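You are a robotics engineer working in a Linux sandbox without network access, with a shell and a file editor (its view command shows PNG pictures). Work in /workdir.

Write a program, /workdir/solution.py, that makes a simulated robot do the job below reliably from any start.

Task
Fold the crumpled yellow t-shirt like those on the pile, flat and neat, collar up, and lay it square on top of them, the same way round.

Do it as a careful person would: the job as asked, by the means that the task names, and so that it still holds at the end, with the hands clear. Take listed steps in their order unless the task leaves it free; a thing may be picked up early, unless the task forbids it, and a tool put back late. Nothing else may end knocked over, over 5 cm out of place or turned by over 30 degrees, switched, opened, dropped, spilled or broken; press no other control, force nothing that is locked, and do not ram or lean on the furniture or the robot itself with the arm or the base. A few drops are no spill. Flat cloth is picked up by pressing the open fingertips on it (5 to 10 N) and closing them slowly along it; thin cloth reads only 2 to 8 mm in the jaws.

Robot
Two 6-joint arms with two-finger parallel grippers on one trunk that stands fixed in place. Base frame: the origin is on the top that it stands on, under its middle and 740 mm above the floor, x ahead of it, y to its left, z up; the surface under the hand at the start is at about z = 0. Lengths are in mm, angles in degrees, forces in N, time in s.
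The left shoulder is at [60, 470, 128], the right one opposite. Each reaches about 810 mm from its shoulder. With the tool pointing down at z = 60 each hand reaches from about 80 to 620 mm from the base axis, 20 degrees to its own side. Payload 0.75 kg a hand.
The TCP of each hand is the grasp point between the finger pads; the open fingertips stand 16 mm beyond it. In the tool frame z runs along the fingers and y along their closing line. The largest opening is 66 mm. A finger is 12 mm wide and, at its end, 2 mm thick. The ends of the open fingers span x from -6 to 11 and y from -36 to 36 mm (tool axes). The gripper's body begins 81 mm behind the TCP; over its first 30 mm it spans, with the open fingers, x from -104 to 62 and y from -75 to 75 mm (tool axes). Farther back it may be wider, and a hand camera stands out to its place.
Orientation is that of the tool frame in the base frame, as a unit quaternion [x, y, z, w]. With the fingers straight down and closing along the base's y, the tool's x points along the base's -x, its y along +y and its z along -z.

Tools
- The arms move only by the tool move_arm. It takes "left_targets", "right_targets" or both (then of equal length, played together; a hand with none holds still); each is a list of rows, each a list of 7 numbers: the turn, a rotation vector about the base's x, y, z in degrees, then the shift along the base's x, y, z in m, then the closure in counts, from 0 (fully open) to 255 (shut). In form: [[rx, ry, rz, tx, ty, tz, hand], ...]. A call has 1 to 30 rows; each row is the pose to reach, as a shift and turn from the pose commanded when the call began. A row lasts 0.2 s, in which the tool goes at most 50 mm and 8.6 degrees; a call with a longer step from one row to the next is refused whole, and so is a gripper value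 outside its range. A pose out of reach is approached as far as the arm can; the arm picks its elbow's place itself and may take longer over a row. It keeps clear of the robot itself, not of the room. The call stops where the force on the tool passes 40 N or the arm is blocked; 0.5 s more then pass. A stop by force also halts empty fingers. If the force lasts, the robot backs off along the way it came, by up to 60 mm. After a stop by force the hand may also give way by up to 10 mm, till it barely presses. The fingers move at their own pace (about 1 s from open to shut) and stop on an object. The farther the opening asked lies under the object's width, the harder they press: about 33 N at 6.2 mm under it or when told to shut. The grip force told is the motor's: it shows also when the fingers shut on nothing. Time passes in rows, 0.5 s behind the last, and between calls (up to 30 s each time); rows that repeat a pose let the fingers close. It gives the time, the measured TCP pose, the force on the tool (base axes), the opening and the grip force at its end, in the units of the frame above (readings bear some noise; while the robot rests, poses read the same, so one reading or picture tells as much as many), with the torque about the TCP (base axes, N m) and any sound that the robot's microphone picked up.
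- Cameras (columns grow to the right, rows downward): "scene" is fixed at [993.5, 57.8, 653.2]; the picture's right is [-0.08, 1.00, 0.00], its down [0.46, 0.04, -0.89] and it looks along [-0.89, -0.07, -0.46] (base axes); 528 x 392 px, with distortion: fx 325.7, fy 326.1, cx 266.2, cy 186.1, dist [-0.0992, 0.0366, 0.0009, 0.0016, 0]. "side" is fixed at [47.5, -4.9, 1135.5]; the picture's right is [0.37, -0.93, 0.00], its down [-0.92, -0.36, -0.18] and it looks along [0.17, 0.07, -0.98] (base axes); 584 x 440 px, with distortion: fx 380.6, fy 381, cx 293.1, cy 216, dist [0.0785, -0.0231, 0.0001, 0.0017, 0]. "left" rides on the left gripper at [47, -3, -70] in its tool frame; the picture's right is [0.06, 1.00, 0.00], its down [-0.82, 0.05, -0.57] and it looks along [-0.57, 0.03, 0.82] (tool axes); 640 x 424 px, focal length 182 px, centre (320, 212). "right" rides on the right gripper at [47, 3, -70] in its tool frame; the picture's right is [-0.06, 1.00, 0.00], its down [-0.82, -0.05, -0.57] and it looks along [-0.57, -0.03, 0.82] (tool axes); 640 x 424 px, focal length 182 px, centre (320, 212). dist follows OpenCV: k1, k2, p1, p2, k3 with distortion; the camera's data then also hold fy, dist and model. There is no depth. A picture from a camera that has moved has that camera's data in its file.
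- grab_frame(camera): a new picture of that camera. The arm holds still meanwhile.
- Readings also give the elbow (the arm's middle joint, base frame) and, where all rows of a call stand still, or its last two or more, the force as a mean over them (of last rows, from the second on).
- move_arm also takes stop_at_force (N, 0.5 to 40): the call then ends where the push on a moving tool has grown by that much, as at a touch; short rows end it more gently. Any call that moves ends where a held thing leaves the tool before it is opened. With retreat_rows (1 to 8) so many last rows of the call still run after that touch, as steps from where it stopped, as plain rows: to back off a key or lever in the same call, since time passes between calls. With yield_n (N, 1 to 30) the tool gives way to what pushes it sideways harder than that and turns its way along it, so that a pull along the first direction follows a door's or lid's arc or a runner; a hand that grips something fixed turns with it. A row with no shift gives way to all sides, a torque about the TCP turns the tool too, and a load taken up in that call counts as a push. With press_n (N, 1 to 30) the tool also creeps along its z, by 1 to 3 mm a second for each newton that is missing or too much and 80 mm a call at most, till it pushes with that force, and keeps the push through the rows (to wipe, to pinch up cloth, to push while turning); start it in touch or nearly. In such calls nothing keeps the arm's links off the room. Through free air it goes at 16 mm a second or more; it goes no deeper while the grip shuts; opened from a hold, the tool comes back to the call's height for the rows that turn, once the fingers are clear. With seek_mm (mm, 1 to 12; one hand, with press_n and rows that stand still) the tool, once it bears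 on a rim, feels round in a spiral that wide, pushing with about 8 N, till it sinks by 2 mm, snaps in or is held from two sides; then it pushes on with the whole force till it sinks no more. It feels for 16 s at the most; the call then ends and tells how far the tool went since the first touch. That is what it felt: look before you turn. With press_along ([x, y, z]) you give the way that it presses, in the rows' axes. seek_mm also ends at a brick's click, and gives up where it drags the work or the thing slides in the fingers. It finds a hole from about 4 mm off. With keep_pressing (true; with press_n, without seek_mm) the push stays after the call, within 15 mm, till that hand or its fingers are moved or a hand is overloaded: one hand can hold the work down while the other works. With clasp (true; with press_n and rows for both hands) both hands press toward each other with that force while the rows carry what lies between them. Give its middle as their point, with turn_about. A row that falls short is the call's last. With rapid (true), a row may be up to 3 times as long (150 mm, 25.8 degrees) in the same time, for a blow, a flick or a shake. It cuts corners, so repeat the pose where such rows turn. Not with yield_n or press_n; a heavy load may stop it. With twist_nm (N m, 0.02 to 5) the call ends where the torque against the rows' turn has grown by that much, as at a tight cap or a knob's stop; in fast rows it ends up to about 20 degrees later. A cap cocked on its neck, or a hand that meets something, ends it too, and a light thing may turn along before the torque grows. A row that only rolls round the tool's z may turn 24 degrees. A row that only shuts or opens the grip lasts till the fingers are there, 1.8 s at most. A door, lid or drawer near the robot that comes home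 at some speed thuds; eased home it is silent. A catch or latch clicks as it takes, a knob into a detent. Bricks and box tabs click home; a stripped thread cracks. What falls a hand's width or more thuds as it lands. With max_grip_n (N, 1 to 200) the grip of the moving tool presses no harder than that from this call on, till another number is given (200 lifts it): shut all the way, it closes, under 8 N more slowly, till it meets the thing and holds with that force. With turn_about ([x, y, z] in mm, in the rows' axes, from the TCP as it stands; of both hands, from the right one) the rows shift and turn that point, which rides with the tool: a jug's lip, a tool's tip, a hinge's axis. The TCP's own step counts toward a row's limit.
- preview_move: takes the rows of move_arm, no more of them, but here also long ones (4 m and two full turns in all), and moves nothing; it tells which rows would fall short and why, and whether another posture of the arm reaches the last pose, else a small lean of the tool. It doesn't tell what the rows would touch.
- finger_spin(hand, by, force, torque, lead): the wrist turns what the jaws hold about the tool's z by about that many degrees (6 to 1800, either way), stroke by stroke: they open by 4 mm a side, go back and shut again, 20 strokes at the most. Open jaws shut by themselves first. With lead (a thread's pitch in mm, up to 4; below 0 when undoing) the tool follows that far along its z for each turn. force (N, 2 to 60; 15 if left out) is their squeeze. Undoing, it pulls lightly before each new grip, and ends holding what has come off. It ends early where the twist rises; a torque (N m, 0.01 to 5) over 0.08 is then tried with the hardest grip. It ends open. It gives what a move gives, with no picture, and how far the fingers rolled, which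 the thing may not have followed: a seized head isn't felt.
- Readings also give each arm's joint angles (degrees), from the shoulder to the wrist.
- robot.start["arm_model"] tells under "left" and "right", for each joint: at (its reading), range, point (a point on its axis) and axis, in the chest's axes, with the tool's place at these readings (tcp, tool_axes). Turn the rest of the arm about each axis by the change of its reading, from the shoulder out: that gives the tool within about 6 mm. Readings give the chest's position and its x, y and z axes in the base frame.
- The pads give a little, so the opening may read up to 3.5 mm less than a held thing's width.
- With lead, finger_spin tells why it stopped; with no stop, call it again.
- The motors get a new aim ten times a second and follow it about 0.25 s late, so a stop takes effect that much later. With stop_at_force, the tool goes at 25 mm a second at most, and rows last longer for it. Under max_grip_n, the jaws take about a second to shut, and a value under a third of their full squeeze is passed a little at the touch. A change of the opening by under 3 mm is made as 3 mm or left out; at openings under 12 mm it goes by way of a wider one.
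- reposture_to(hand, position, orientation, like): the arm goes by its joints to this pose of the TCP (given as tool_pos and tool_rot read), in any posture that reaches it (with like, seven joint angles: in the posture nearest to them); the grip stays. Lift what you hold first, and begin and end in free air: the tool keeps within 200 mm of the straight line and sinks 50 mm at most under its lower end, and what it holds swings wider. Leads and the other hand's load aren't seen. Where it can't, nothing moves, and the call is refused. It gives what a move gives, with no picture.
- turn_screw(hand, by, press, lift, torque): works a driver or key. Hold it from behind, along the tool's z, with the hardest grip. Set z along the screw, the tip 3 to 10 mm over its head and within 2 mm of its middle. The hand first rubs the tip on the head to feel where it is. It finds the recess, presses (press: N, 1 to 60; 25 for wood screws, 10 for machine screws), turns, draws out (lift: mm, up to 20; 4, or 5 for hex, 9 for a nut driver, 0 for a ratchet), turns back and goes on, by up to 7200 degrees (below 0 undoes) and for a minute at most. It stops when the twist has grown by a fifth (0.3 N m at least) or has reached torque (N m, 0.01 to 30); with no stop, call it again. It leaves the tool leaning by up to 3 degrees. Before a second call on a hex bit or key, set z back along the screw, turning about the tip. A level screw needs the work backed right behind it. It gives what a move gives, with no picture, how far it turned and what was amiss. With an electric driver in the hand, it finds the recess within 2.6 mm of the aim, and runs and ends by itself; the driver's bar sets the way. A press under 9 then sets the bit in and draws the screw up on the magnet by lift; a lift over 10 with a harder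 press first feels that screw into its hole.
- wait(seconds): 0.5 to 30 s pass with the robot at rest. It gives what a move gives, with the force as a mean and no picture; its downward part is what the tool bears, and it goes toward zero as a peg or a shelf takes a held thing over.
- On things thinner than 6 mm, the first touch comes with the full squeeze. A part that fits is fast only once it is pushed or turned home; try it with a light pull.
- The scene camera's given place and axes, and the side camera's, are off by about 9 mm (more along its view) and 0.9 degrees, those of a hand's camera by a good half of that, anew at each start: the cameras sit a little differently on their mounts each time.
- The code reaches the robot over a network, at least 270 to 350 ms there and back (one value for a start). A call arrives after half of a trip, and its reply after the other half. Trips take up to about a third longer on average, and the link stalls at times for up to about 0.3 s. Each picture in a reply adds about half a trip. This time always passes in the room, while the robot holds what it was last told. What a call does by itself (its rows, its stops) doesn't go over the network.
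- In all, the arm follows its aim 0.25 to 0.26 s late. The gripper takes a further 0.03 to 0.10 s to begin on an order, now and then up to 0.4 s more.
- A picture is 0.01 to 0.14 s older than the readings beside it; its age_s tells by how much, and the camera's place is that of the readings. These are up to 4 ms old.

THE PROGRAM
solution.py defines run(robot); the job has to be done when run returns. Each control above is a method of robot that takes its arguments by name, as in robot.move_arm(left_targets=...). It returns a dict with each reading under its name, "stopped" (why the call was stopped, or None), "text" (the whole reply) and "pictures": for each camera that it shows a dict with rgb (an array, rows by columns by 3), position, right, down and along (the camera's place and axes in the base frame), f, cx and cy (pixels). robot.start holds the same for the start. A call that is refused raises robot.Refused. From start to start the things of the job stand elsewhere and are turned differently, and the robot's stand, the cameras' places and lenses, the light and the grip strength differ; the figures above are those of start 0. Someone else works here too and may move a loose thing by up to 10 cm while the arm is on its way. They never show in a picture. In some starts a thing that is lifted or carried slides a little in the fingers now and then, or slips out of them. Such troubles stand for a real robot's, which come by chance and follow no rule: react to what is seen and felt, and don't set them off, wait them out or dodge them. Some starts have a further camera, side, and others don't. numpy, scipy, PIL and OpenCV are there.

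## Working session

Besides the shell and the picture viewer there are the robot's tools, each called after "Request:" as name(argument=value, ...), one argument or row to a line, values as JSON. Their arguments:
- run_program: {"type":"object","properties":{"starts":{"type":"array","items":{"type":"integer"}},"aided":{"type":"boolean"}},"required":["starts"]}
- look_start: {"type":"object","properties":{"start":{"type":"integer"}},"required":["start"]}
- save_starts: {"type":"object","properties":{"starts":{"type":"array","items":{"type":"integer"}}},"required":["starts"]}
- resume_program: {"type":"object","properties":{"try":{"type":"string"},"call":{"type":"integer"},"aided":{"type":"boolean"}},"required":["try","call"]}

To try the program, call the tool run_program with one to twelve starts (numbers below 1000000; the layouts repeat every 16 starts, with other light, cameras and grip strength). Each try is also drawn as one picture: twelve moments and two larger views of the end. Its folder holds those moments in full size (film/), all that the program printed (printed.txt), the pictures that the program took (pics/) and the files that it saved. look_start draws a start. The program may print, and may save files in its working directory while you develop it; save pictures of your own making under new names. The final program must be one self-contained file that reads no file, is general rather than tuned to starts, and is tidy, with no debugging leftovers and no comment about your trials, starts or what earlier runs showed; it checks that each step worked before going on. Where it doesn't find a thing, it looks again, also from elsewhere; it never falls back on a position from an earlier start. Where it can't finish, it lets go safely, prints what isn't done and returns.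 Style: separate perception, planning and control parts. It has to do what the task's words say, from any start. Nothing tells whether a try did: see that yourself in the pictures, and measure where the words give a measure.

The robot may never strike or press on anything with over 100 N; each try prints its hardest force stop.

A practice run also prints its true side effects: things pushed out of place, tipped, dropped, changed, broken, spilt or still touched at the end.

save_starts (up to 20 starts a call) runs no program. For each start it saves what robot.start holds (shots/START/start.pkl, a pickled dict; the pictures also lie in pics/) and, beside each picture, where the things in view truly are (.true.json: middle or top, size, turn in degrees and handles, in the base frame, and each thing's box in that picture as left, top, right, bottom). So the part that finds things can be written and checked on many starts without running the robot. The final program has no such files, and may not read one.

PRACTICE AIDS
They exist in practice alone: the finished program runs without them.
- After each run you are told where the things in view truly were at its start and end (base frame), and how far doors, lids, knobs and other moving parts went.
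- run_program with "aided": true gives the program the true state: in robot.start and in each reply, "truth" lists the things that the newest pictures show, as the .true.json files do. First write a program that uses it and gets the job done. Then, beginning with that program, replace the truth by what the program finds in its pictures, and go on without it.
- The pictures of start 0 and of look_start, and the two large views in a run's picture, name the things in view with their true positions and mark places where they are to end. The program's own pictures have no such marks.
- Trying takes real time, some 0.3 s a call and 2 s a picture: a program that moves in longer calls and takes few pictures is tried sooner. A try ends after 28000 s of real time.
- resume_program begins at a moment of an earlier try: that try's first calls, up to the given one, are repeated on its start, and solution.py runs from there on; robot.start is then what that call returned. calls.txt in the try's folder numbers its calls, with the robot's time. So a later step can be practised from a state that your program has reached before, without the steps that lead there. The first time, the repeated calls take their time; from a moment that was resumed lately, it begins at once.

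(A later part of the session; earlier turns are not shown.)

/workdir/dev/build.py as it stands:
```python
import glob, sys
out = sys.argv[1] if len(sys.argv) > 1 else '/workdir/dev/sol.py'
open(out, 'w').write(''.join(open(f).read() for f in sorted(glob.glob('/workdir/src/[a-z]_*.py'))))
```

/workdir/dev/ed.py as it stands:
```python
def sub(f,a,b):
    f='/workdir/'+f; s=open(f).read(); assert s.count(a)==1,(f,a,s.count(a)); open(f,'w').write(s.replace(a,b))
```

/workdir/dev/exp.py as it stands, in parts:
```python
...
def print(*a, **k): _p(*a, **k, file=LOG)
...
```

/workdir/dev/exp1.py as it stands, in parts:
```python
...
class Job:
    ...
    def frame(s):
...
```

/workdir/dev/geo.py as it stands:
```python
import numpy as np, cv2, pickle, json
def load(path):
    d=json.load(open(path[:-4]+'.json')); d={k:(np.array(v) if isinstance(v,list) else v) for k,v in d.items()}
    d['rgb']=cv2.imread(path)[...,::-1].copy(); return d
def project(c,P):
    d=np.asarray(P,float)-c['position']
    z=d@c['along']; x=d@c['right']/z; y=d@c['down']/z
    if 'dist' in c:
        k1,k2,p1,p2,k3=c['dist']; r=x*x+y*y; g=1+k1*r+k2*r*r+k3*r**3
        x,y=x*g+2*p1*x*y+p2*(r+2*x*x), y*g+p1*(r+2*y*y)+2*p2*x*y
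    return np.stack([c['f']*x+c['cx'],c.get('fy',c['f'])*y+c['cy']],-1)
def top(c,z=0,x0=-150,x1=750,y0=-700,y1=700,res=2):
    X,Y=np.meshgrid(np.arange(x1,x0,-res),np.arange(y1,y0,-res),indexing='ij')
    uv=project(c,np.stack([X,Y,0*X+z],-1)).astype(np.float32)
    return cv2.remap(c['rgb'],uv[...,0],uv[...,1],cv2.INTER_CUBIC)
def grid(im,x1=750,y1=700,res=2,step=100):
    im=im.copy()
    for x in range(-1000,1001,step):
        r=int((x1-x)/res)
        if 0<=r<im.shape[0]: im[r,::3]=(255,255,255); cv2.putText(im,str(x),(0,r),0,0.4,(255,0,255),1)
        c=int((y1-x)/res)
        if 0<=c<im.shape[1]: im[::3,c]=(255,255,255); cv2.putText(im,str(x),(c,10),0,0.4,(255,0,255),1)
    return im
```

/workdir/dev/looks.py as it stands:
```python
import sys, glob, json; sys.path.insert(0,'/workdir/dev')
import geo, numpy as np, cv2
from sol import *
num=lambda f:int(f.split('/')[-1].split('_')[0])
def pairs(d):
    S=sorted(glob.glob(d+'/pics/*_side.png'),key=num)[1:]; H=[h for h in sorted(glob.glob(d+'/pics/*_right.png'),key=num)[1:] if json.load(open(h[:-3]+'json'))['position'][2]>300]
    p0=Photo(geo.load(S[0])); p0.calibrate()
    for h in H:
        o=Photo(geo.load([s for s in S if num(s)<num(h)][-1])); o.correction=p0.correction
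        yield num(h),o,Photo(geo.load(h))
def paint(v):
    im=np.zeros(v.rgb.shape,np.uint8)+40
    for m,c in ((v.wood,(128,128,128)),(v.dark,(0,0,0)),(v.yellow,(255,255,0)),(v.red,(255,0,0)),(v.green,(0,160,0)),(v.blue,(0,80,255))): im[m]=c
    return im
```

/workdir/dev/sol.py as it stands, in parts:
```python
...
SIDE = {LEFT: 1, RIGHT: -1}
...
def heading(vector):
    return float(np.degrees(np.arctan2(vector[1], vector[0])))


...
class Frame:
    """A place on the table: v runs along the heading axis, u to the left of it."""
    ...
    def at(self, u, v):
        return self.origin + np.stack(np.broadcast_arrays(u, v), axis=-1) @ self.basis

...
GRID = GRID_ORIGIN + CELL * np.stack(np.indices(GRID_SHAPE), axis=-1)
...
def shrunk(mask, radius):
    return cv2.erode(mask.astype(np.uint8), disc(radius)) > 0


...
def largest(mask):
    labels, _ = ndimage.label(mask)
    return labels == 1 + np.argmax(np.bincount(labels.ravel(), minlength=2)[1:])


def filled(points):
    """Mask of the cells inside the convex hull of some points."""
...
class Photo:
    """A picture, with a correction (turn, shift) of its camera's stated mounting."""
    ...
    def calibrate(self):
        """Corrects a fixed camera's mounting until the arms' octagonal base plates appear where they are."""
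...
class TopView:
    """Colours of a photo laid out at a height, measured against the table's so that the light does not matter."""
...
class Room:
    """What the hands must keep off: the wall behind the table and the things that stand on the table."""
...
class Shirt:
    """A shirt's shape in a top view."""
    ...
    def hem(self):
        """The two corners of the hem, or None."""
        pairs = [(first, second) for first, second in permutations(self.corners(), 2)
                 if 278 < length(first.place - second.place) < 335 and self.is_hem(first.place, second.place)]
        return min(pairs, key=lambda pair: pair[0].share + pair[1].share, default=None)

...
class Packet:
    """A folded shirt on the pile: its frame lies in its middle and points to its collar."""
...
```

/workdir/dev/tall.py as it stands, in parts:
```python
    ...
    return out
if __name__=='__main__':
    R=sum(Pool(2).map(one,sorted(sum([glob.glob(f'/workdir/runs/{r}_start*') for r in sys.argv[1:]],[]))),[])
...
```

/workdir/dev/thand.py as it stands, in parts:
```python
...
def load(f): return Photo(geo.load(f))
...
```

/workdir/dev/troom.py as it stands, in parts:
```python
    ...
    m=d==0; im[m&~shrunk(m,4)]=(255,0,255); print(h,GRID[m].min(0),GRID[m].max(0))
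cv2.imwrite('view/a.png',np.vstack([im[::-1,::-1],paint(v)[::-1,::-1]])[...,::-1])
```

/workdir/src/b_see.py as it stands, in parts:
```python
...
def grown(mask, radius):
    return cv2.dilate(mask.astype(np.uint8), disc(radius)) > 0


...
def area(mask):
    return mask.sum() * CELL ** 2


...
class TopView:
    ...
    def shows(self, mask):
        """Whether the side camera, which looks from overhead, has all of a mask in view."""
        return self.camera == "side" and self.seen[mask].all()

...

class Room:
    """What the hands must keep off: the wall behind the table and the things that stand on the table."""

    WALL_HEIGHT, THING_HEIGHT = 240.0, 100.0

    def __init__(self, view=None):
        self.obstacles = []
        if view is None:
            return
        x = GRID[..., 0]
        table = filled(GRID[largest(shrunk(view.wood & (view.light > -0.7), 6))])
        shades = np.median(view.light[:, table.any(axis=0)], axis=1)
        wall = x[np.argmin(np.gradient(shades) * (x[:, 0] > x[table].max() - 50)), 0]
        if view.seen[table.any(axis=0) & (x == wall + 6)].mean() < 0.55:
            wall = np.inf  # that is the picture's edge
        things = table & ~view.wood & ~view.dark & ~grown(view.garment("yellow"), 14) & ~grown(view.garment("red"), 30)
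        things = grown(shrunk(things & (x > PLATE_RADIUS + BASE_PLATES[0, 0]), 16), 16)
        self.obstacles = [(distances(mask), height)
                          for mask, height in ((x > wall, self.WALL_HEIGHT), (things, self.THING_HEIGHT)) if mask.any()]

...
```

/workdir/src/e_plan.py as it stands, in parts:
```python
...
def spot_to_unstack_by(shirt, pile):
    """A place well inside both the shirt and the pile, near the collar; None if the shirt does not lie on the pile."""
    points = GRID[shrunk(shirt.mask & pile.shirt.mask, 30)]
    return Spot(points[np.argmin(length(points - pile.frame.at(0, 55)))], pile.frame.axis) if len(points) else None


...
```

View /workdir/runs/029_start308/film.png

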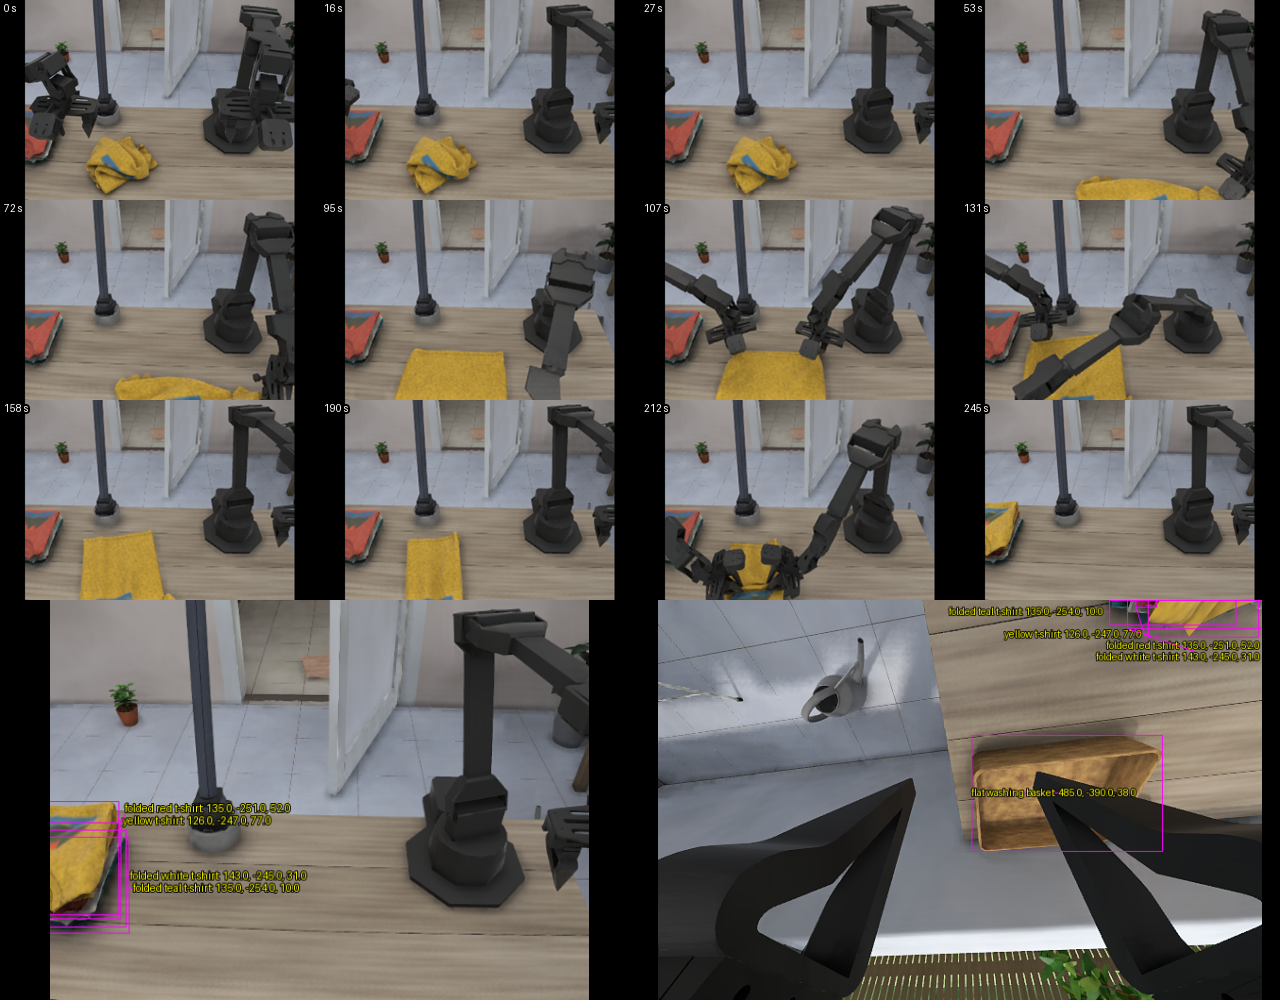

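```bash
cd /workdir; for d in runs/029_start*; do echo $d $(ls -l --time-style=+%H:%M:%S $d/pics/002_side.png $d/calls.txt | awk '{print $6}') $(tail -1 $d/calls.txt | cut -d' ' -f2); done; for d in shots/*; do [ -f $d/pics/000_side.png ] || echo no side $d; done; cat dev/twall.py; nproc
```

```text
runs/029_start300 00:00:00 00:00:00 17.3
runs/029_start301 00:00:00 00:00:00 444.2
runs/029_start302 00:00:00 00:00:00 595.0
runs/029_start303 00:00:00 00:00:00 160.8
runs/029_start304 00:00:00 00:00:00 788.4
runs/029_start305 00:00:00 00:00:00 915.3
runs/029_start306 00:00:00 00:00:00 158.9
runs/029_start307 00:00:00 00:00:00 152.9
runs/029_start308 00:00:00 00:00:00 244.6
runs/029_start309 00:00:00 00:00:00 664.1
runs/029_start310 00:00:00 00:00:00 148.6
runs/029_start311 00:00:00 00:00:00 338.1
import sys, pickle; sys.path.insert(0,'/workdir/dev')
from looks import *
from multiprocessing import Pool
def one(d):
    n=int(d.split('/')[-1]); P=pickle.load(open(d+'/start.pkl','rb'))['pictures']
    p=Photo(P['side']); p.calibrate(); view=TopView(p,4.); x=GRID[...,0]
    table = filled(GRID[largest(shrunk(view.wood & (view.light > -0.7), 6))])
    shades = np.median(view.light[:, table.any(axis=0)], axis=1)
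    old = x[np.argmin(np.gradient(shades) * (x[:, 0] > x[table].max() - 50)), 0]
    drops = -(np.gradient(view.light, axis=0) * shrunk(view.seen, 4))[:, table.any(axis=0)].mean(axis=1) * (x[:, 0] > x[table].max() - 50)
    return n,old,x[np.argmax(drops),0],round(drops.max(),3),x[table].max()
R=Pool(2).map(one,sorted(glob.glob('/workdir/shots/*')))
R=np.array(R); np.set_printoptions(precision=3,suppress=True); print(np.percentile(R[:,1:],[0,5,50,95,100],axis=0)); print(R[np.argsort(R[:,3])[:10]]); print(R[abs(R[:,2]-636)>9])
2
```

Request:
save_starts(
  starts=[300,500,501,502,503,504,505,506,507,508,509,510,511,512,513,514,515,516,517,518],
)

```text
shots/300: start.pkl, pics/000_scene.true.json, pics/000_right.true.json, pics/000_left.true.json, pics/000_side.true.json
shots/500: start.pkl, pics/000_scene.true.json, pics/000_right.true.json, pics/000_left.true.json, pics/000_side.true.json
shots/501: start.pkl, pics/000_scene.true.json, pics/000_right.true.json, pics/000_left.true.json, pics/000_side.true.json
shots/502: start.pkl, pics/000_scene.true.json, pics/000_right.true.json, pics/000_left.true.json, pics/000_side.true.json
shots/503: start.pkl, pics/000_scene.true.json, pics/000_right.true.json, pics/000_left.true.json, pics/000_side.true.json
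shots/504: start.pkl, pics/000_scene.true.json, pics/000_right.true.json, pics/000_left.true.json, pics/000_side.true.json
shots/505: start.pkl, pics/000_scene.true.json, pics/000_right.true.json, pics/000_left.true.json, pics/000_side.true.json
shots/506: start.pkl, pics/000_scene.true.json, pics/000_right.true.json, pics/000_left.true.json, pics/000_side.true.json
shots/507: start.pkl, pics/000_scene.true.json, pics/000_right.true.json, pics/000_left.true.json, pics/000_side.true.json
shots/508: start.pkl, pics/000_scene.true.json, pics/000_right.true.json, pics/000_left.true.json, pics/000_side.true.json
shots/509: start.pkl, pics/000_scene.true.json, pics/000_right.true.json, pics/000_left.true.json, pics/000_side.true.json
shots/510: start.pkl, pics/000_scene.true.json, pics/000_right.true.json, pics/000_left.true.json, pics/000_side.true.json
shots/511: start.pkl, pics/000_scene.true.json, pics/000_right.true.json, pics/000_left.true.json, pics/000_side.true.json
shots/512: start.pkl, pics/000_scene.true.json, pics/000_right.true.json, pics/000_left.true.json, pics/000_side.true.json
shots/513: start.pkl, pics/000_scene.true.json, pics/000_right.true.json, pics/000_left.true.json, pics/000_side.true.json
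shots/514: start.pkl, pics/000_scene.true.json, pics/000_right.true.json, pics/000_left.true.json, pics/000_side.true.json
shots/515: start.pkl, pics/000_scene.true.json, pics/000_right.true.json, pics/000_left.true.json, pics/000_side.true.json
shots/516: start.pkl, pics/000_scene.true.json, pics/000_right.true.json, pics/000_left.true.json, pics/000_side.true.json
shots/517: start.pkl, pics/000_scene.true.json, pics/000_right.true.json, pics/000_left.true.json, pics/000_side.true.json
shots/518: start.pkl, pics/000_scene.true.json, pics/000_right.true.json, pics/000_left.true.json, pics/000_side.true.json
```

Request:
save_starts(
  starts=[519,520,521,522,523,524,525,526,527,528,529,530,531,532,533,534,535,536,537,538],
)

```text
shots/519: start.pkl, pics/000_scene.true.json, pics/000_right.true.json, pics/000_left.true.json, pics/000_side.true.json
shots/520: start.pkl, pics/000_scene.true.json, pics/000_right.true.json, pics/000_left.true.json, pics/000_side.true.json
shots/521: start.pkl, pics/000_scene.true.json, pics/000_right.true.json, pics/000_left.true.json, pics/000_side.true.json
shots/522: start.pkl, pics/000_scene.true.json, pics/000_right.true.json, pics/000_left.true.json, pics/000_side.true.json
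shots/523: start.pkl, pics/000_scene.true.json, pics/000_right.true.json, pics/000_left.true.json, pics/000_side.true.json
shots/524: start.pkl, pics/000_scene.true.json, pics/000_right.true.json, pics/000_left.true.json, pics/000_side.true.json
shots/525: start.pkl, pics/000_scene.true.json, pics/000_right.true.json, pics/000_left.true.json, pics/000_side.true.json
shots/526: start.pkl, pics/000_scene.true.json, pics/000_right.true.json, pics/000_left.true.json, pics/000_side.true.json
shots/527: start.pkl, pics/000_scene.true.json, pics/000_right.true.json, pics/000_left.true.json, pics/000_side.true.json
shots/528: start.pkl, pics/000_scene.true.json, pics/000_right.true.json, pics/000_left.true.json, pics/000_side.true.json
shots/529: start.pkl, pics/000_scene.true.json, pics/000_right.true.json, pics/000_left.true.json, pics/000_side.true.json
shots/530: start.pkl, pics/000_scene.true.json, pics/000_right.true.json, pics/000_left.true.json, pics/000_side.true.json
shots/531: start.pkl, pics/000_scene.true.json, pics/000_right.true.json, pics/000_left.true.json, pics/000_side.true.json
shots/532: start.pkl, pics/000_scene.true.json, pics/000_right.true.json, pics/000_left.true.json, pics/000_side.true.json
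shots/533: start.pkl, pics/000_scene.true.json, pics/000_right.true.json, pics/000_left.true.json, pics/000_side.true.json
shots/534: start.pkl, pics/000_scene.true.json, pics/000_right.true.json, pics/000_left.true.json, pics/000_side.true.json
shots/535: start.pkl, pics/000_scene.true.json, pics/000_right.true.json, pics/000_left.true.json, pics/000_side.true.json
shots/536: start.pkl, pics/000_scene.true.json, pics/000_right.true.json, pics/000_left.true.json, pics/000_side.true.json
shots/537: start.pkl, pics/000_scene.true.json, pics/000_right.true.json, pics/000_left.true.json, pics/000_side.true.json
shots/538: start.pkl, pics/000_scene.true.json, pics/000_right.true.json, pics/000_left.true.json, pics/000_side.true.json
```

Request:
save_starts(
  starts=[539,540,541,542,543,544,545,546,547,548,549,550,551,552,553,554,555,556,557,558],
)

```text
shots/539: start.pkl, pics/000_scene.true.json, pics/000_right.true.json, pics/000_left.true.json, pics/000_side.true.json
shots/540: start.pkl, pics/000_scene.true.json, pics/000_right.true.json, pics/000_left.true.json, pics/000_side.true.json
shots/541: start.pkl, pics/000_scene.true.json, pics/000_right.true.json, pics/000_left.true.json, pics/000_side.true.json
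shots/542: start.pkl, pics/000_scene.true.json, pics/000_right.true.json, pics/000_left.true.json, pics/000_side.true.json
shots/543: start.pkl, pics/000_scene.true.json, pics/000_right.true.json, pics/000_left.true.json, pics/000_side.true.json
shots/544: start.pkl, pics/000_scene.true.json, pics/000_right.true.json, pics/000_left.true.json, pics/000_side.true.json
shots/545: start.pkl, pics/000_scene.true.json, pics/000_right.true.json, pics/000_left.true.json, pics/000_side.true.json
shots/546: start.pkl, pics/000_scene.true.json, pics/000_right.true.json, pics/000_left.true.json, pics/000_side.true.json
shots/547: start.pkl, pics/000_scene.true.json, pics/000_right.true.json, pics/000_left.true.json, pics/000_side.true.json
shots/548: start.pkl, pics/000_scene.true.json, pics/000_right.true.json, pics/000_left.true.json, pics/000_side.true.json
shots/549: start.pkl, pics/000_scene.true.json, pics/000_right.true.json, pics/000_left.true.json, pics/000_side.true.json
shots/550: start.pkl, pics/000_scene.true.json, pics/000_right.true.json, pics/000_left.true.json, pics/000_side.true.json
shots/551: start.pkl, pics/000_scene.true.json, pics/000_right.true.json, pics/000_left.true.json, pics/000_side.true.json
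shots/552: start.pkl, pics/000_scene.true.json, pics/000_right.true.json, pics/000_left.true.json, pics/000_side.true.json
shots/553: start.pkl, pics/000_scene.true.json, pics/000_right.true.json, pics/000_left.true.json, pics/000_side.true.json
shots/554: start.pkl, pics/000_scene.true.json, pics/000_right.true.json, pics/000_left.true.json, pics/000_side.true.json
shots/555: start.pkl, pics/000_scene.true.json, pics/000_right.true.json, pics/000_left.true.json, pics/000_side.true.json
shots/556: start.pkl, pics/000_scene.true.json, pics/000_right.true.json, pics/000_left.true.json, pics/000_side.true.json
shots/557: start.pkl, pics/000_scene.true.json, pics/000_right.true.json, pics/000_left.true.json, pics/000_side.true.json
shots/558: start.pkl, pics/000_scene.true.json, pics/000_right.true.json, pics/000_left.true.json, pics/000_side.true.json
```

Request:
save_starts(
  starts=[559,560,561,562,563,564,565,566,567,568,569,570,571,572,573,574,575,576,577,578],
)

```text
shots/559: start.pkl, pics/000_scene.true.json, pics/000_right.true.json, pics/000_left.true.json, pics/000_side.true.json
shots/560: start.pkl, pics/000_scene.true.json, pics/000_right.true.json, pics/000_left.true.json, pics/000_side.true.json
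shots/561: start.pkl, pics/000_scene.true.json, pics/000_right.true.json, pics/000_left.true.json, pics/000_side.true.json
shots/562: start.pkl, pics/000_scene.true.json, pics/000_right.true.json, pics/000_left.true.json, pics/000_side.true.json
shots/563: start.pkl, pics/000_scene.true.json, pics/000_right.true.json, pics/000_left.true.json, pics/000_side.true.json
shots/564: start.pkl, pics/000_scene.true.json, pics/000_right.true.json, pics/000_left.true.json, pics/000_side.true.json
shots/565: start.pkl, pics/000_scene.true.json, pics/000_right.true.json, pics/000_left.true.json, pics/000_side.true.json
shots/566: start.pkl, pics/000_scene.true.json, pics/000_right.true.json, pics/000_left.true.json, pics/000_side.true.json
shots/567: start.pkl, pics/000_scene.true.json, pics/000_right.true.json, pics/000_left.true.json, pics/000_side.true.json
shots/568: start.pkl, pics/000_scene.true.json, pics/000_right.true.json, pics/000_left.true.json, pics/000_side.true.json
shots/569: start.pkl, pics/000_scene.true.json, pics/000_right.true.json, pics/000_left.true.json, pics/000_side.true.json
shots/570: start.pkl, pics/000_scene.true.json, pics/000_right.true.json, pics/000_left.true.json, pics/000_side.true.json
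shots/571: start.pkl, pics/000_scene.true.json, pics/000_right.true.json, pics/000_left.true.json, pics/000_side.true.json
shots/572: start.pkl, pics/000_scene.true.json, pics/000_right.true.json, pics/000_left.true.json, pics/000_side.true.json
shots/573: start.pkl, pics/000_scene.true.json, pics/000_right.true.json, pics/000_left.true.json, pics/000_side.true.json
shots/574: start.pkl, pics/000_scene.true.json, pics/000_right.true.json, pics/000_left.true.json, pics/000_side.true.json
shots/575: start.pkl, pics/000_scene.true.json, pics/000_right.true.json, pics/000_left.true.json, pics/000_side.true.json
shots/576: start.pkl, pics/000_scene.true.json, pics/000_right.true.json, pics/000_left.true.json, pics/000_side.true.json
shots/577: start.pkl, pics/000_scene.true.json, pics/000_right.true.json, pics/000_left.true.json, pics/000_side.true.json
shots/578: start.pkl, pics/000_scene.true.json, pics/000_right.true.json, pics/000_left.true.json, pics/000_side.true.json
```

Request:
save_starts(
  starts=[579,580,581,582,583,584,585,586,587,588,589,590,591,592,593,594,595,596,597,598],
)

```text
shots/579: start.pkl, pics/000_scene.true.json, pics/000_right.true.json, pics/000_left.true.json, pics/000_side.true.json
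shots/580: start.pkl, pics/000_scene.true.json, pics/000_right.true.json, pics/000_left.true.json, pics/000_side.true.json
shots/581: start.pkl, pics/000_scene.true.json, pics/000_right.true.json, pics/000_left.true.json, pics/000_side.true.json
shots/582: start.pkl, pics/000_scene.true.json, pics/000_right.true.json, pics/000_left.true.json, pics/000_side.true.json
shots/583: start.pkl, pics/000_scene.true.json, pics/000_right.true.json, pics/000_left.true.json, pics/000_side.true.json
shots/584: start.pkl, pics/000_scene.true.json, pics/000_right.true.json, pics/000_left.true.json, pics/000_side.true.json
shots/585: start.pkl, pics/000_scene.true.json, pics/000_right.true.json, pics/000_left.true.json, pics/000_side.true.json
shots/586: start.pkl, pics/000_scene.true.json, pics/000_right.true.json, pics/000_left.true.json, pics/000_side.true.json
shots/587: start.pkl, pics/000_scene.true.json, pics/000_right.true.json, pics/000_left.true.json, pics/000_side.true.json
shots/588: start.pkl, pics/000_scene.true.json, pics/000_right.true.json, pics/000_left.true.json, pics/000_side.true.json
shots/589: start.pkl, pics/000_scene.true.json, pics/000_right.true.json, pics/000_left.true.json, pics/000_side.true.json
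shots/590: start.pkl, pics/000_scene.true.json, pics/000_right.true.json, pics/000_left.true.json, pics/000_side.true.json
shots/591: start.pkl, pics/000_scene.true.json, pics/000_right.true.json, pics/000_left.true.json, pics/000_side.true.json
shots/592: start.pkl, pics/000_scene.true.json, pics/000_right.true.json, pics/000_left.true.json, pics/000_side.true.json
shots/593: start.pkl, pics/000_scene.true.json, pics/000_right.true.json, pics/000_left.true.json, pics/000_side.true.json
shots/594: start.pkl, pics/000_scene.true.json, pics/000_right.true.json, pics/000_left.true.json, pics/000_side.true.json
shots/595: start.pkl, pics/000_scene.true.json, pics/000_right.true.json, pics/000_left.true.json, pics/000_side.true.json
shots/596: start.pkl, pics/000_scene.true.json, pics/000_right.true.json, pics/000_left.true.json, pics/000_side.true.json
shots/597: start.pkl, pics/000_scene.true.json, pics/000_right.true.json, pics/000_left.true.json, pics/000_side.true.json
shots/598: start.pkl, pics/000_scene.true.json, pics/000_right.true.json, pics/000_left.true.json, pics/000_side.true.json
```

```bash
cd /workdir; cat > dev/twall.py <<'EOF'
import sys, pickle; sys.path.insert(0,'/workdir/dev')
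from looks import *
from multiprocessing import Pool
def one(d):
    n=int(d.split('/')[-1]); P=pickle.load(open(d+'/start.pkl','rb'))['pictures']
    if 'side' not in P: print('NO SIDE',n); return (n,0,0,0,0,0,0)
    p=Photo(P['side']); p.calibrate(); view=TopView(p,4.); x=GRID[...,0]
    table = filled(GRID[largest(shrunk(view.wood & (view.light > -0.7), 6))])
    r=Room(view); old=[GRID[dd==0][:,0].min()-2 for dd,h in r.obstacles if h>200]; old=old[0] if old else 999
    inside=shrunk(view.seen,4)
    drops = -(np.gradient(view.light, axis=0) * inside * (x > x[table].max() - 50)).sum(axis=1)
    i=np.argmax(drops)
    return n,old,x[i,0],round(drops.max(),3),inside[i].sum(),x[table].max(),x[view.seen].max()
R=Pool(2).map(one,sorted(glob.glob('/workdir/shots/*')))
R=np.array(R); np.set_printoptions(precision=1,suppress=True); print(len(R)); print(np.percentile(R[:,1:],[0,5,50,95,100],axis=0)); print(R[np.argsort(R[:,3])[:25]]); print(R[(abs(R[:,2]-636)>9)|((abs(R[:,1]-636)>9)&(R[:,1]<900))])
EOF
python3 dev/twall.py
```

```text
236
[[-100.   472.     4.1   27.   506.   522. ]
 [ 630.   630.    36.8  370.   624.   658. ]
 [ 632.   632.    77.2  650.   632.   658. ]
 [ 636.   634.5  111.2  650.   658.   658. ]
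 [ 999.   640.   132.2  650.   658.   658. ]]
[[  571.    999.    630.      4.1    27.    598.    640. ]
 [  262.    999.    478.     14.    304.    526.    540. ]
 [  102.    999.    472.     21.7   317.    506.    522. ]
 [   15.    632.    630.     31.8   452.    626.    658. ]
 [  229.    634.    636.     32.5   370.    630.    658. ]
 [  555.    630.    628.     32.8   650.    624.    658. ]
 [  233.    634.    634.     32.8   535.    630.    658. ]
 [  300.   -100.    632.     33.    176.    626.    658. ]
 [  243.    999.    626.     34.3   227.    620.    658. ]
 [  584.    632.    630.     34.3   650.    628.    658. ]
 [  578.    634.    582.     34.6   637.    628.    658. ]
 [60005.    632.    632.     36.8   569.    626.    658. ]
 [   23.    634.    634.     36.8   650.    658.    658. ]
 [  552.    632.    632.     37.2   650.    628.    658. ]
 [    1.    634.    632.     37.2   650.    658.    658. ]
 [  553.    632.    630.     37.7   650.    658.    658. ]
 [  111.    632.    632.     38.    650.    628.    658. ]
 [  211.    630.    630.     38.2   525.    624.    658. ]
 [80007.    632.    632.     38.3   650.    626.    658. ]
 [   12.    634.    632.     38.9   615.    630.    658. ]
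 [  550.    632.    632.     39.    370.    626.    658. ]
 [  513.    632.    632.     39.    650.    630.    658. ]
 [  239.    634.    632.     39.4   650.    630.    658. ]
 [  586.    632.    632.     39.5   650.    658.    658. ]
 [  260.    634.    632.     40.3   650.    658.    658. ]]
[[ 102.   999.   472.    21.7  317.   506.   522. ]
 [ 243.   999.   626.    34.3  227.   620.   658. ]
 [ 262.   999.   478.    14.   304.   526.   540. ]
 [ 300.  -100.   632.    33.   176.   626.   658. ]
 [ 578.   634.   582.    34.6  637.   628.   658. ]]
```

```bash
cd /workdir; python3 - <<'EOF'
import sys; sys.path.insert(0,'dev')
from ed import sub
sub('dev/twall.py',"""    drops = -(np.gradient(view.light, axis=0) * inside * (x > x[table].max() - 50)).sum(axis=1)
""","""    inside&=table.any(axis=0) & (x > x[table].max() - 50)
    fall=ndimage.shift(view.light,(2,0),order=0,mode='nearest')-ndimage.shift(view.light,(-2,0),order=0,mode='nearest')
    drops = np.array([100*np.median(r[s]) if s.sum()>100 else 0 for r,s in zip(fall,inside&shrunk(view.seen,8))])
""")
EOF
python3 dev/twall.py
```

```text
236
[[-100.   486.     2.5  177.   506.   522. ]
 [ 630.   630.    31.5  360.2  624.   658. ]
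 [ 632.   632.    44.6  614.   632.   658. ]
 [ 636.   634.    55.3  622.2  658.   658. ]
 [ 999.   640.    74.5  643.   658.   658. ]]
[[  571.    999.    578.      2.5   219.    598.    640. ]
 [  262.    999.    486.      5.2   269.    526.    540. ]
 [  102.    999.    488.     12.4   224.    506.    522. ]
 [  211.    630.    630.     26.4   518.    624.    658. ]
 [  584.    632.    630.     26.8   614.    628.    658. ]
 [  242.    634.    634.     28.9   622.    658.    658. ]
 [  593.    630.    630.     30.5   622.    658.    658. ]
 [  220.    632.    632.     30.6   623.    658.    658. ]
 [  553.    632.    630.     30.7   616.    658.    658. ]
 [  777.    630.    630.     30.7   617.    628.    658. ]
 [  205.    634.    634.     30.9   622.    658.    658. ]
 [   23.    634.    632.     31.5   622.    658.    658. ]
 [  513.    632.    632.     31.5   617.    630.    658. ]
 [  533.    634.    634.     31.6   614.    658.    658. ]
 [80007.    632.    630.     31.9   613.    626.    658. ]
 [70006.    634.    634.     32.2   622.    658.    658. ]
 [   12.    634.    632.     32.3   587.    630.    658. ]
 [  583.    632.    632.     32.6   600.    628.    658. ]
 [  260.    634.    632.     32.9   621.    658.    658. ]
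 [  503.    634.    632.     32.9   622.    658.    658. ]
 [  507.    634.    634.     33.    622.    658.    658. ]
 [  557.    632.    632.     33.1   614.    658.    658. ]
 [  552.    632.    630.     33.1   613.    628.    658. ]
 [ 2001.    632.    630.     33.3   622.    658.    658. ]
 [  569.    632.    632.     33.4   623.    658.    658. ]]
[[ 102.   999.   488.    12.4  224.   506.   522. ]
 [ 243.   999.   626.    46.8  227.   620.   658. ]
 [ 262.   999.   486.     5.2  269.   526.   540. ]
 [ 300.  -100.   630.    54.7  177.   626.   658. ]
 [ 529.   999.   626.    52.7  284.   622.   658. ]
 [ 571.   999.   578.     2.5  219.   598.   640. ]]
```

```bash
cd /workdir; python3 - <<'EOF'
import sys; sys.path.insert(0,'dev')
from ed import sub
sub('src/b_see.py','''        shades = np.median(view.light[:, table.any(axis=0)], axis=1)
        wall = x[np.argmin(np.gradient(shades) * (x[:, 0] > x[table].max() - 50)), 0]
        if view.seen[table.any(axis=0) & (x == wall + 6)].mean() < 0.55:
            wall = np.inf  # that is the picture's edge
''','''        wall = x > wall_foot(view, table)
''')
sub('src/b_see.py',"for mask, height in ((x > wall, self.WALL_HEIGHT)","for mask, height in ((wall, self.WALL_HEIGHT)")
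sub('src/b_see.py','''class Room:
''','''def wall_foot(view, table):
    """The x at which the table's brightness falls to that of the wall's shaded foot; infinite if it is out of view."""
    x = GRID[..., 0]
    zone = shrunk(view.seen, 8) & table.any(axis=0) & (x > x[table].max() - 50)
    falls = ndimage.convolve1d(view.light, [-1, 0, 0, 0, 1], axis=0, mode="nearest")
    falls = [np.median(row[within]) if within.sum() > 100 else 0 for row, within in zip(falls, zone)]
    return x[np.argmax(falls), 0] if max(falls) > 0.19 else np.inf


class Room:
''')
EOF
python3 dev/build.py; cat > dev/topen2.py <<'EOF'
import sys, pickle; sys.path.insert(0,'/workdir/dev')
from looks import *
from multiprocessing import Pool
np.set_printoptions(precision=0,suppress=True,linewidth=200)
def one(d):
    n=int(d.split('/')[-1]); S=pickle.load(open(d+'/start.pkl','rb')); P=S['pictures']; out=dict(n=n)
    try:
        p=Photo(P['side']); p.calibrate(); view=TopView(p,4.); r=Room(view); out['cal']=np.abs(p.correction).max()
        out['wall']=min([GRID[dd==0][:,0].min()-2 for dd,h in r.obstacles if h>200],default=999)
        out['things']=[]
        for dd,h in r.obstacles:
            if h<200:
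                lab,k=ndimage.label(dd==0); out['things']=[np.r_[GRID[lab==i].min(0),GRID[lab==i].max(0)] for i in range(1,k+1)]
        s=Shirt(TopView(p,54.),'red'); out['cut']=not s.view.shows(grown(s.mask,4)); out['mid']=s.points.mean(0)
        k=Packet(s,64); out['pile']=np.r_[k.frame.origin,k.frame.axis,k.size,100*k.fill,k.band_length]
        y=Shirt(view,'yellow'); out['y']=area(y.mask); out['hem']=y.hem() is not None; out['on']=spot_to_unstack_by(y,k) is not None
    except Exception as e: out['err']=repr(e)
    return out
if __name__=='__main__':
    R=Pool(2).map(one,sorted(glob.glob('/workdir/shots/*'))); pickle.dump(R,open('/tmp/open.pkl','wb'))
    print([r for r in R if 'err' in r]); R=[r for r in R if 'err' not in r]
    print('wall',[(r['n'],r['wall']) for r in R if abs(r['wall']-633)>7]); print('nocal',[r['n'] for r in R if r['cal']==0])
    for r in R:
        for t in r['things']:
            if t[0]<375 or (t[3]>-100 and t[1]<490): print('thing',r['n'],t)
    A=np.array([r['pile'] for r in R if not r['cut']]); print(len(A),np.percentile(A,[0,5,50,95,100],axis=0))
    print('cut',[(r['n'],r['mid']) for r in R if r['cut']]); print(np.percentile([r['y'] for r in R],[0,5,50,95,100]),sum(r['hem'] for r in R),sum(r['on'] for r in R))
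EOF
time python3 dev/topen2.py
```

```text
[{'n': 17, 'cal': np.float64(2.55759506940564), 'wall': np.float64(634.0), 'things': [], 'cut': True, 'mid': array([ 152., -215.]), 'err': "Setback('the print does not show on top of the pile')"}, {'n': 236, 'cal': np.float64(2.852739971260809), 'wall': np.float64(636.0), 'things': [], 'err': "Setback('the red shirt is not in view')"}, {'n': 536, 'cal': np.float64(0.23983279385577), 'wall': np.float64(636.0), 'things': [], 'err': "Setback('the red shirt is not in view')"}]
wall [(102, 999), (262, 999), (571, 999)]
nocal []
227 [[ 130. -254.    0.  175.  214.   73.  120.]
 [ 132. -253.    1.  178.  216.   94.  120.]
 [ 133. -252.    1.  179.  217.   94.  122.]
 [ 133. -252.    2.  180.  219.   95.  124.]
 [ 135. -245.   16.  192.  235.   95.  124.]]
cut [(102, array([ 134., -232.])), (243, array([ 132., -235.])), (255, array([ 124., -247.])), (262, array([ 128., -226.])), (571, array([ 128., -236.])), (999, array([ 121., -245.]))]
[23448. 30926. 31392. 31830. 32496.] 0 0
real	0m39.709s
user	1m10.846s
sys	0m6.485s
```

```bash
cd /workdir; rm -f view/*.png; python3 - <<'EOF'
import sys, pickle; sys.path.insert(0,'/workdir/dev')
from looks import *
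np.set_printoptions(precision=0,suppress=True,linewidth=200)
R=pickle.load(open('/tmp/open.pkl','rb'))
odd=[r for r in R if 'pile' in r and not r['cut'] and (abs(r['pile']-(133,-252,1,179,217,94,122))>(4,4,2,4,5,3,5)).any()]
for r in odd: print(r['n'],r['pile'])
print([(r['n'],r['y']) for r in R if r.get('y',3e4)<29000])
ns=[r['n'] for r in odd]+[17,236,536,571]+[r['n'] for r in R if r.get('y',3e4)<29000]
T=[]
for n in ns:
    P=pickle.load(open(f'/workdir/shots/{n}/start.pkl','rb'))['pictures']; p=Photo(P['side']); p.calibrate(); v=TopView(p,54.)
    im=np.hstack([v.rgb.astype(np.uint8)[::-1,::-1],paint(v)[::-1,::-1]]); im=cv2.resize(im,None,fx=.6,fy=.6,interpolation=cv2.INTER_AREA); cv2.putText(im,str(n),(3,14),0,.5,(255,0,255),1); T.append(im)
T+=[0*T[0]]*(-len(T)%2)
cv2.imwrite('view/a.png',np.vstack([np.hstack(T[i:i+2]) for i in range(0,len(T),2)])[...,::-1])
EOF
```

```text
27 [ 130. -245.   16.  192.  235.   73.  122.]
551 [ 133. -252.    5.  180.  222.   79.  124.]
[(249, np.float64(27808.0)), (573, np.float64(28704.0)), (584, np.float64(23448.0)), (586, np.float64(28172.0))]
```

View /workdir/view/a.png

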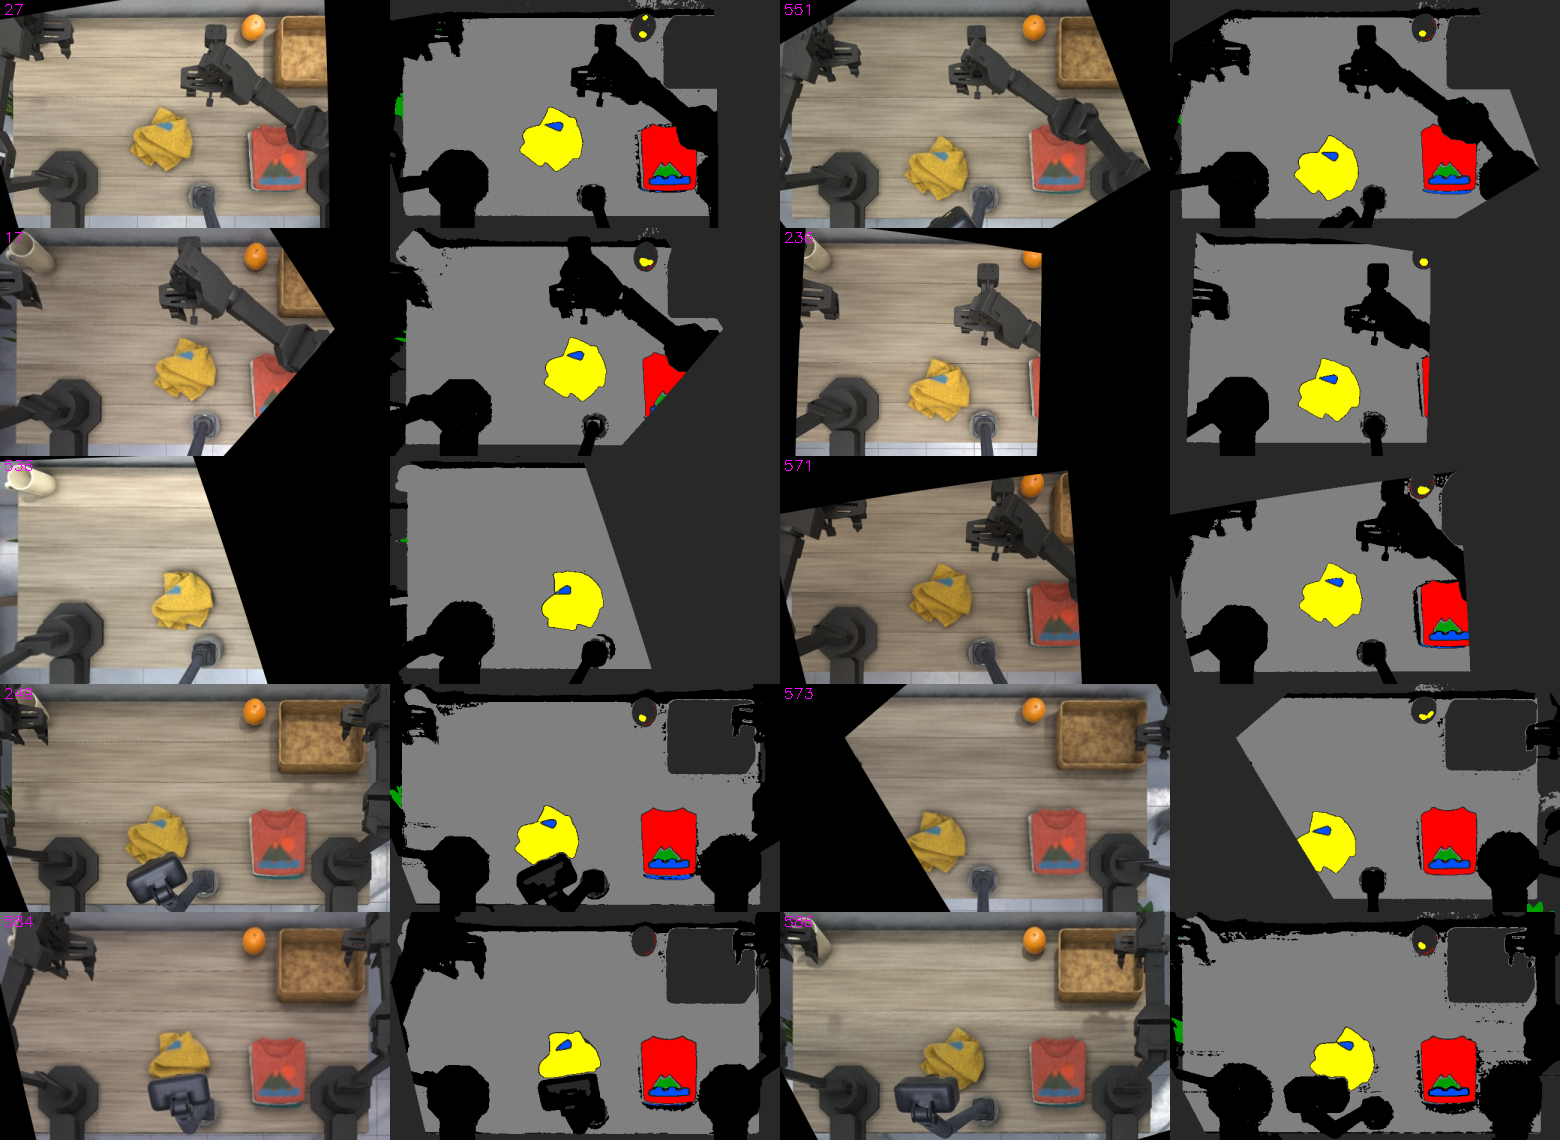

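```bash
cd /workdir; rm -f view/*.png; cat > dev/tcover2.py <<'EOF'
import sys, pickle; sys.path.insert(0,'/workdir/dev')
from looks import *
from multiprocessing import Pool
np.set_printoptions(precision=0,suppress=True,linewidth=200)
fr=Frame((106,45),heading(np.array((527,135))-(106,45)))
body=filled(fr.at(np.array([-156,156,156,-156]),np.array([0,0,400,400])))
sleeves=filled(fr.at(np.array([-255,255,156,-156,-255,255]),np.array([250,250,400,400,330,330])))
line=filled([(250,-150),(430,-150),(430,540),(250,540)]); opening=filled([(140,-130),(500,-130),(500,360),(140,360)])
def one(d):
    n=int(d.split('/')[-1]); P=pickle.load(open(d+'/start.pkl','rb'))['pictures']
    p=Photo(P['side']); p.calibrate(); v=TopView(p,4.)
    dark=grown(shrunk(v.dark,6),6)&(GRID[...,0]<260)&(GRID[...,1]>-130)&(GRID[...,1]<330)
    im=v.rgb.astype(np.uint8)
    for m in (body|sleeves,opening,line): im[m&~shrunk(m,3)]=(255,0,255)
    return n,area(dark&body)/100,area(~v.seen&body)/100,area(~v.seen&sleeves)/100,area(~v.seen&opening)/100,area(~v.seen&line)/100,im
R=Pool(2).map(one,sorted(glob.glob('/workdir/shots/*'))); T=[]
for r in R:
    if max(r[1:4])>1 or r[4]>20 or r[5]>150:
        print(r[0],np.array(r[1:6])); im=cv2.resize(r[6][::-1,::-1],None,fx=.45,fy=.45,interpolation=cv2.INTER_AREA); cv2.putText(im,str(r[0]),(3,14),0,.5,(0,255,255),1); T.append(im)
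T+=[0*T[0]]*(-len(T)%5)
cv2.imwrite('view/a.png',np.vstack([np.hstack(T[i:i+5]) for i in range(0,len(T),5)])[...,::-1])
EOF
python3 dev/tcover2.py
```

```text
101 [  0.   0.   0.   0. 166.]
102 [ 0. 42. 72. 45.  0.]
214 [1. 0. 0. 0. 0.]
221 [  0.   0.  48. 201. 423.]
249 [11.  0.  0.  0.  0.]
262 [ 0. 33. 61. 32.  0.]
511 [  0.  12. 125. 371. 513.]
513 [8. 0. 0. 0. 0.]
529 [ 0.  0.  0. 22. 96.]
536 [  0.  46. 151. 252. 175.]
556 [  0.   0.   0.   0. 167.]
561 [6. 0. 0. 0. 0.]
573 [  0.   0.   0.  74. 280.]
576 [3. 0. 0. 0. 0.]
581 [  0. 139. 202. 553. 604.]
584 [48.  0.  0.  0.  0.]
586 [41.  0.  0.  0.  0.]
```

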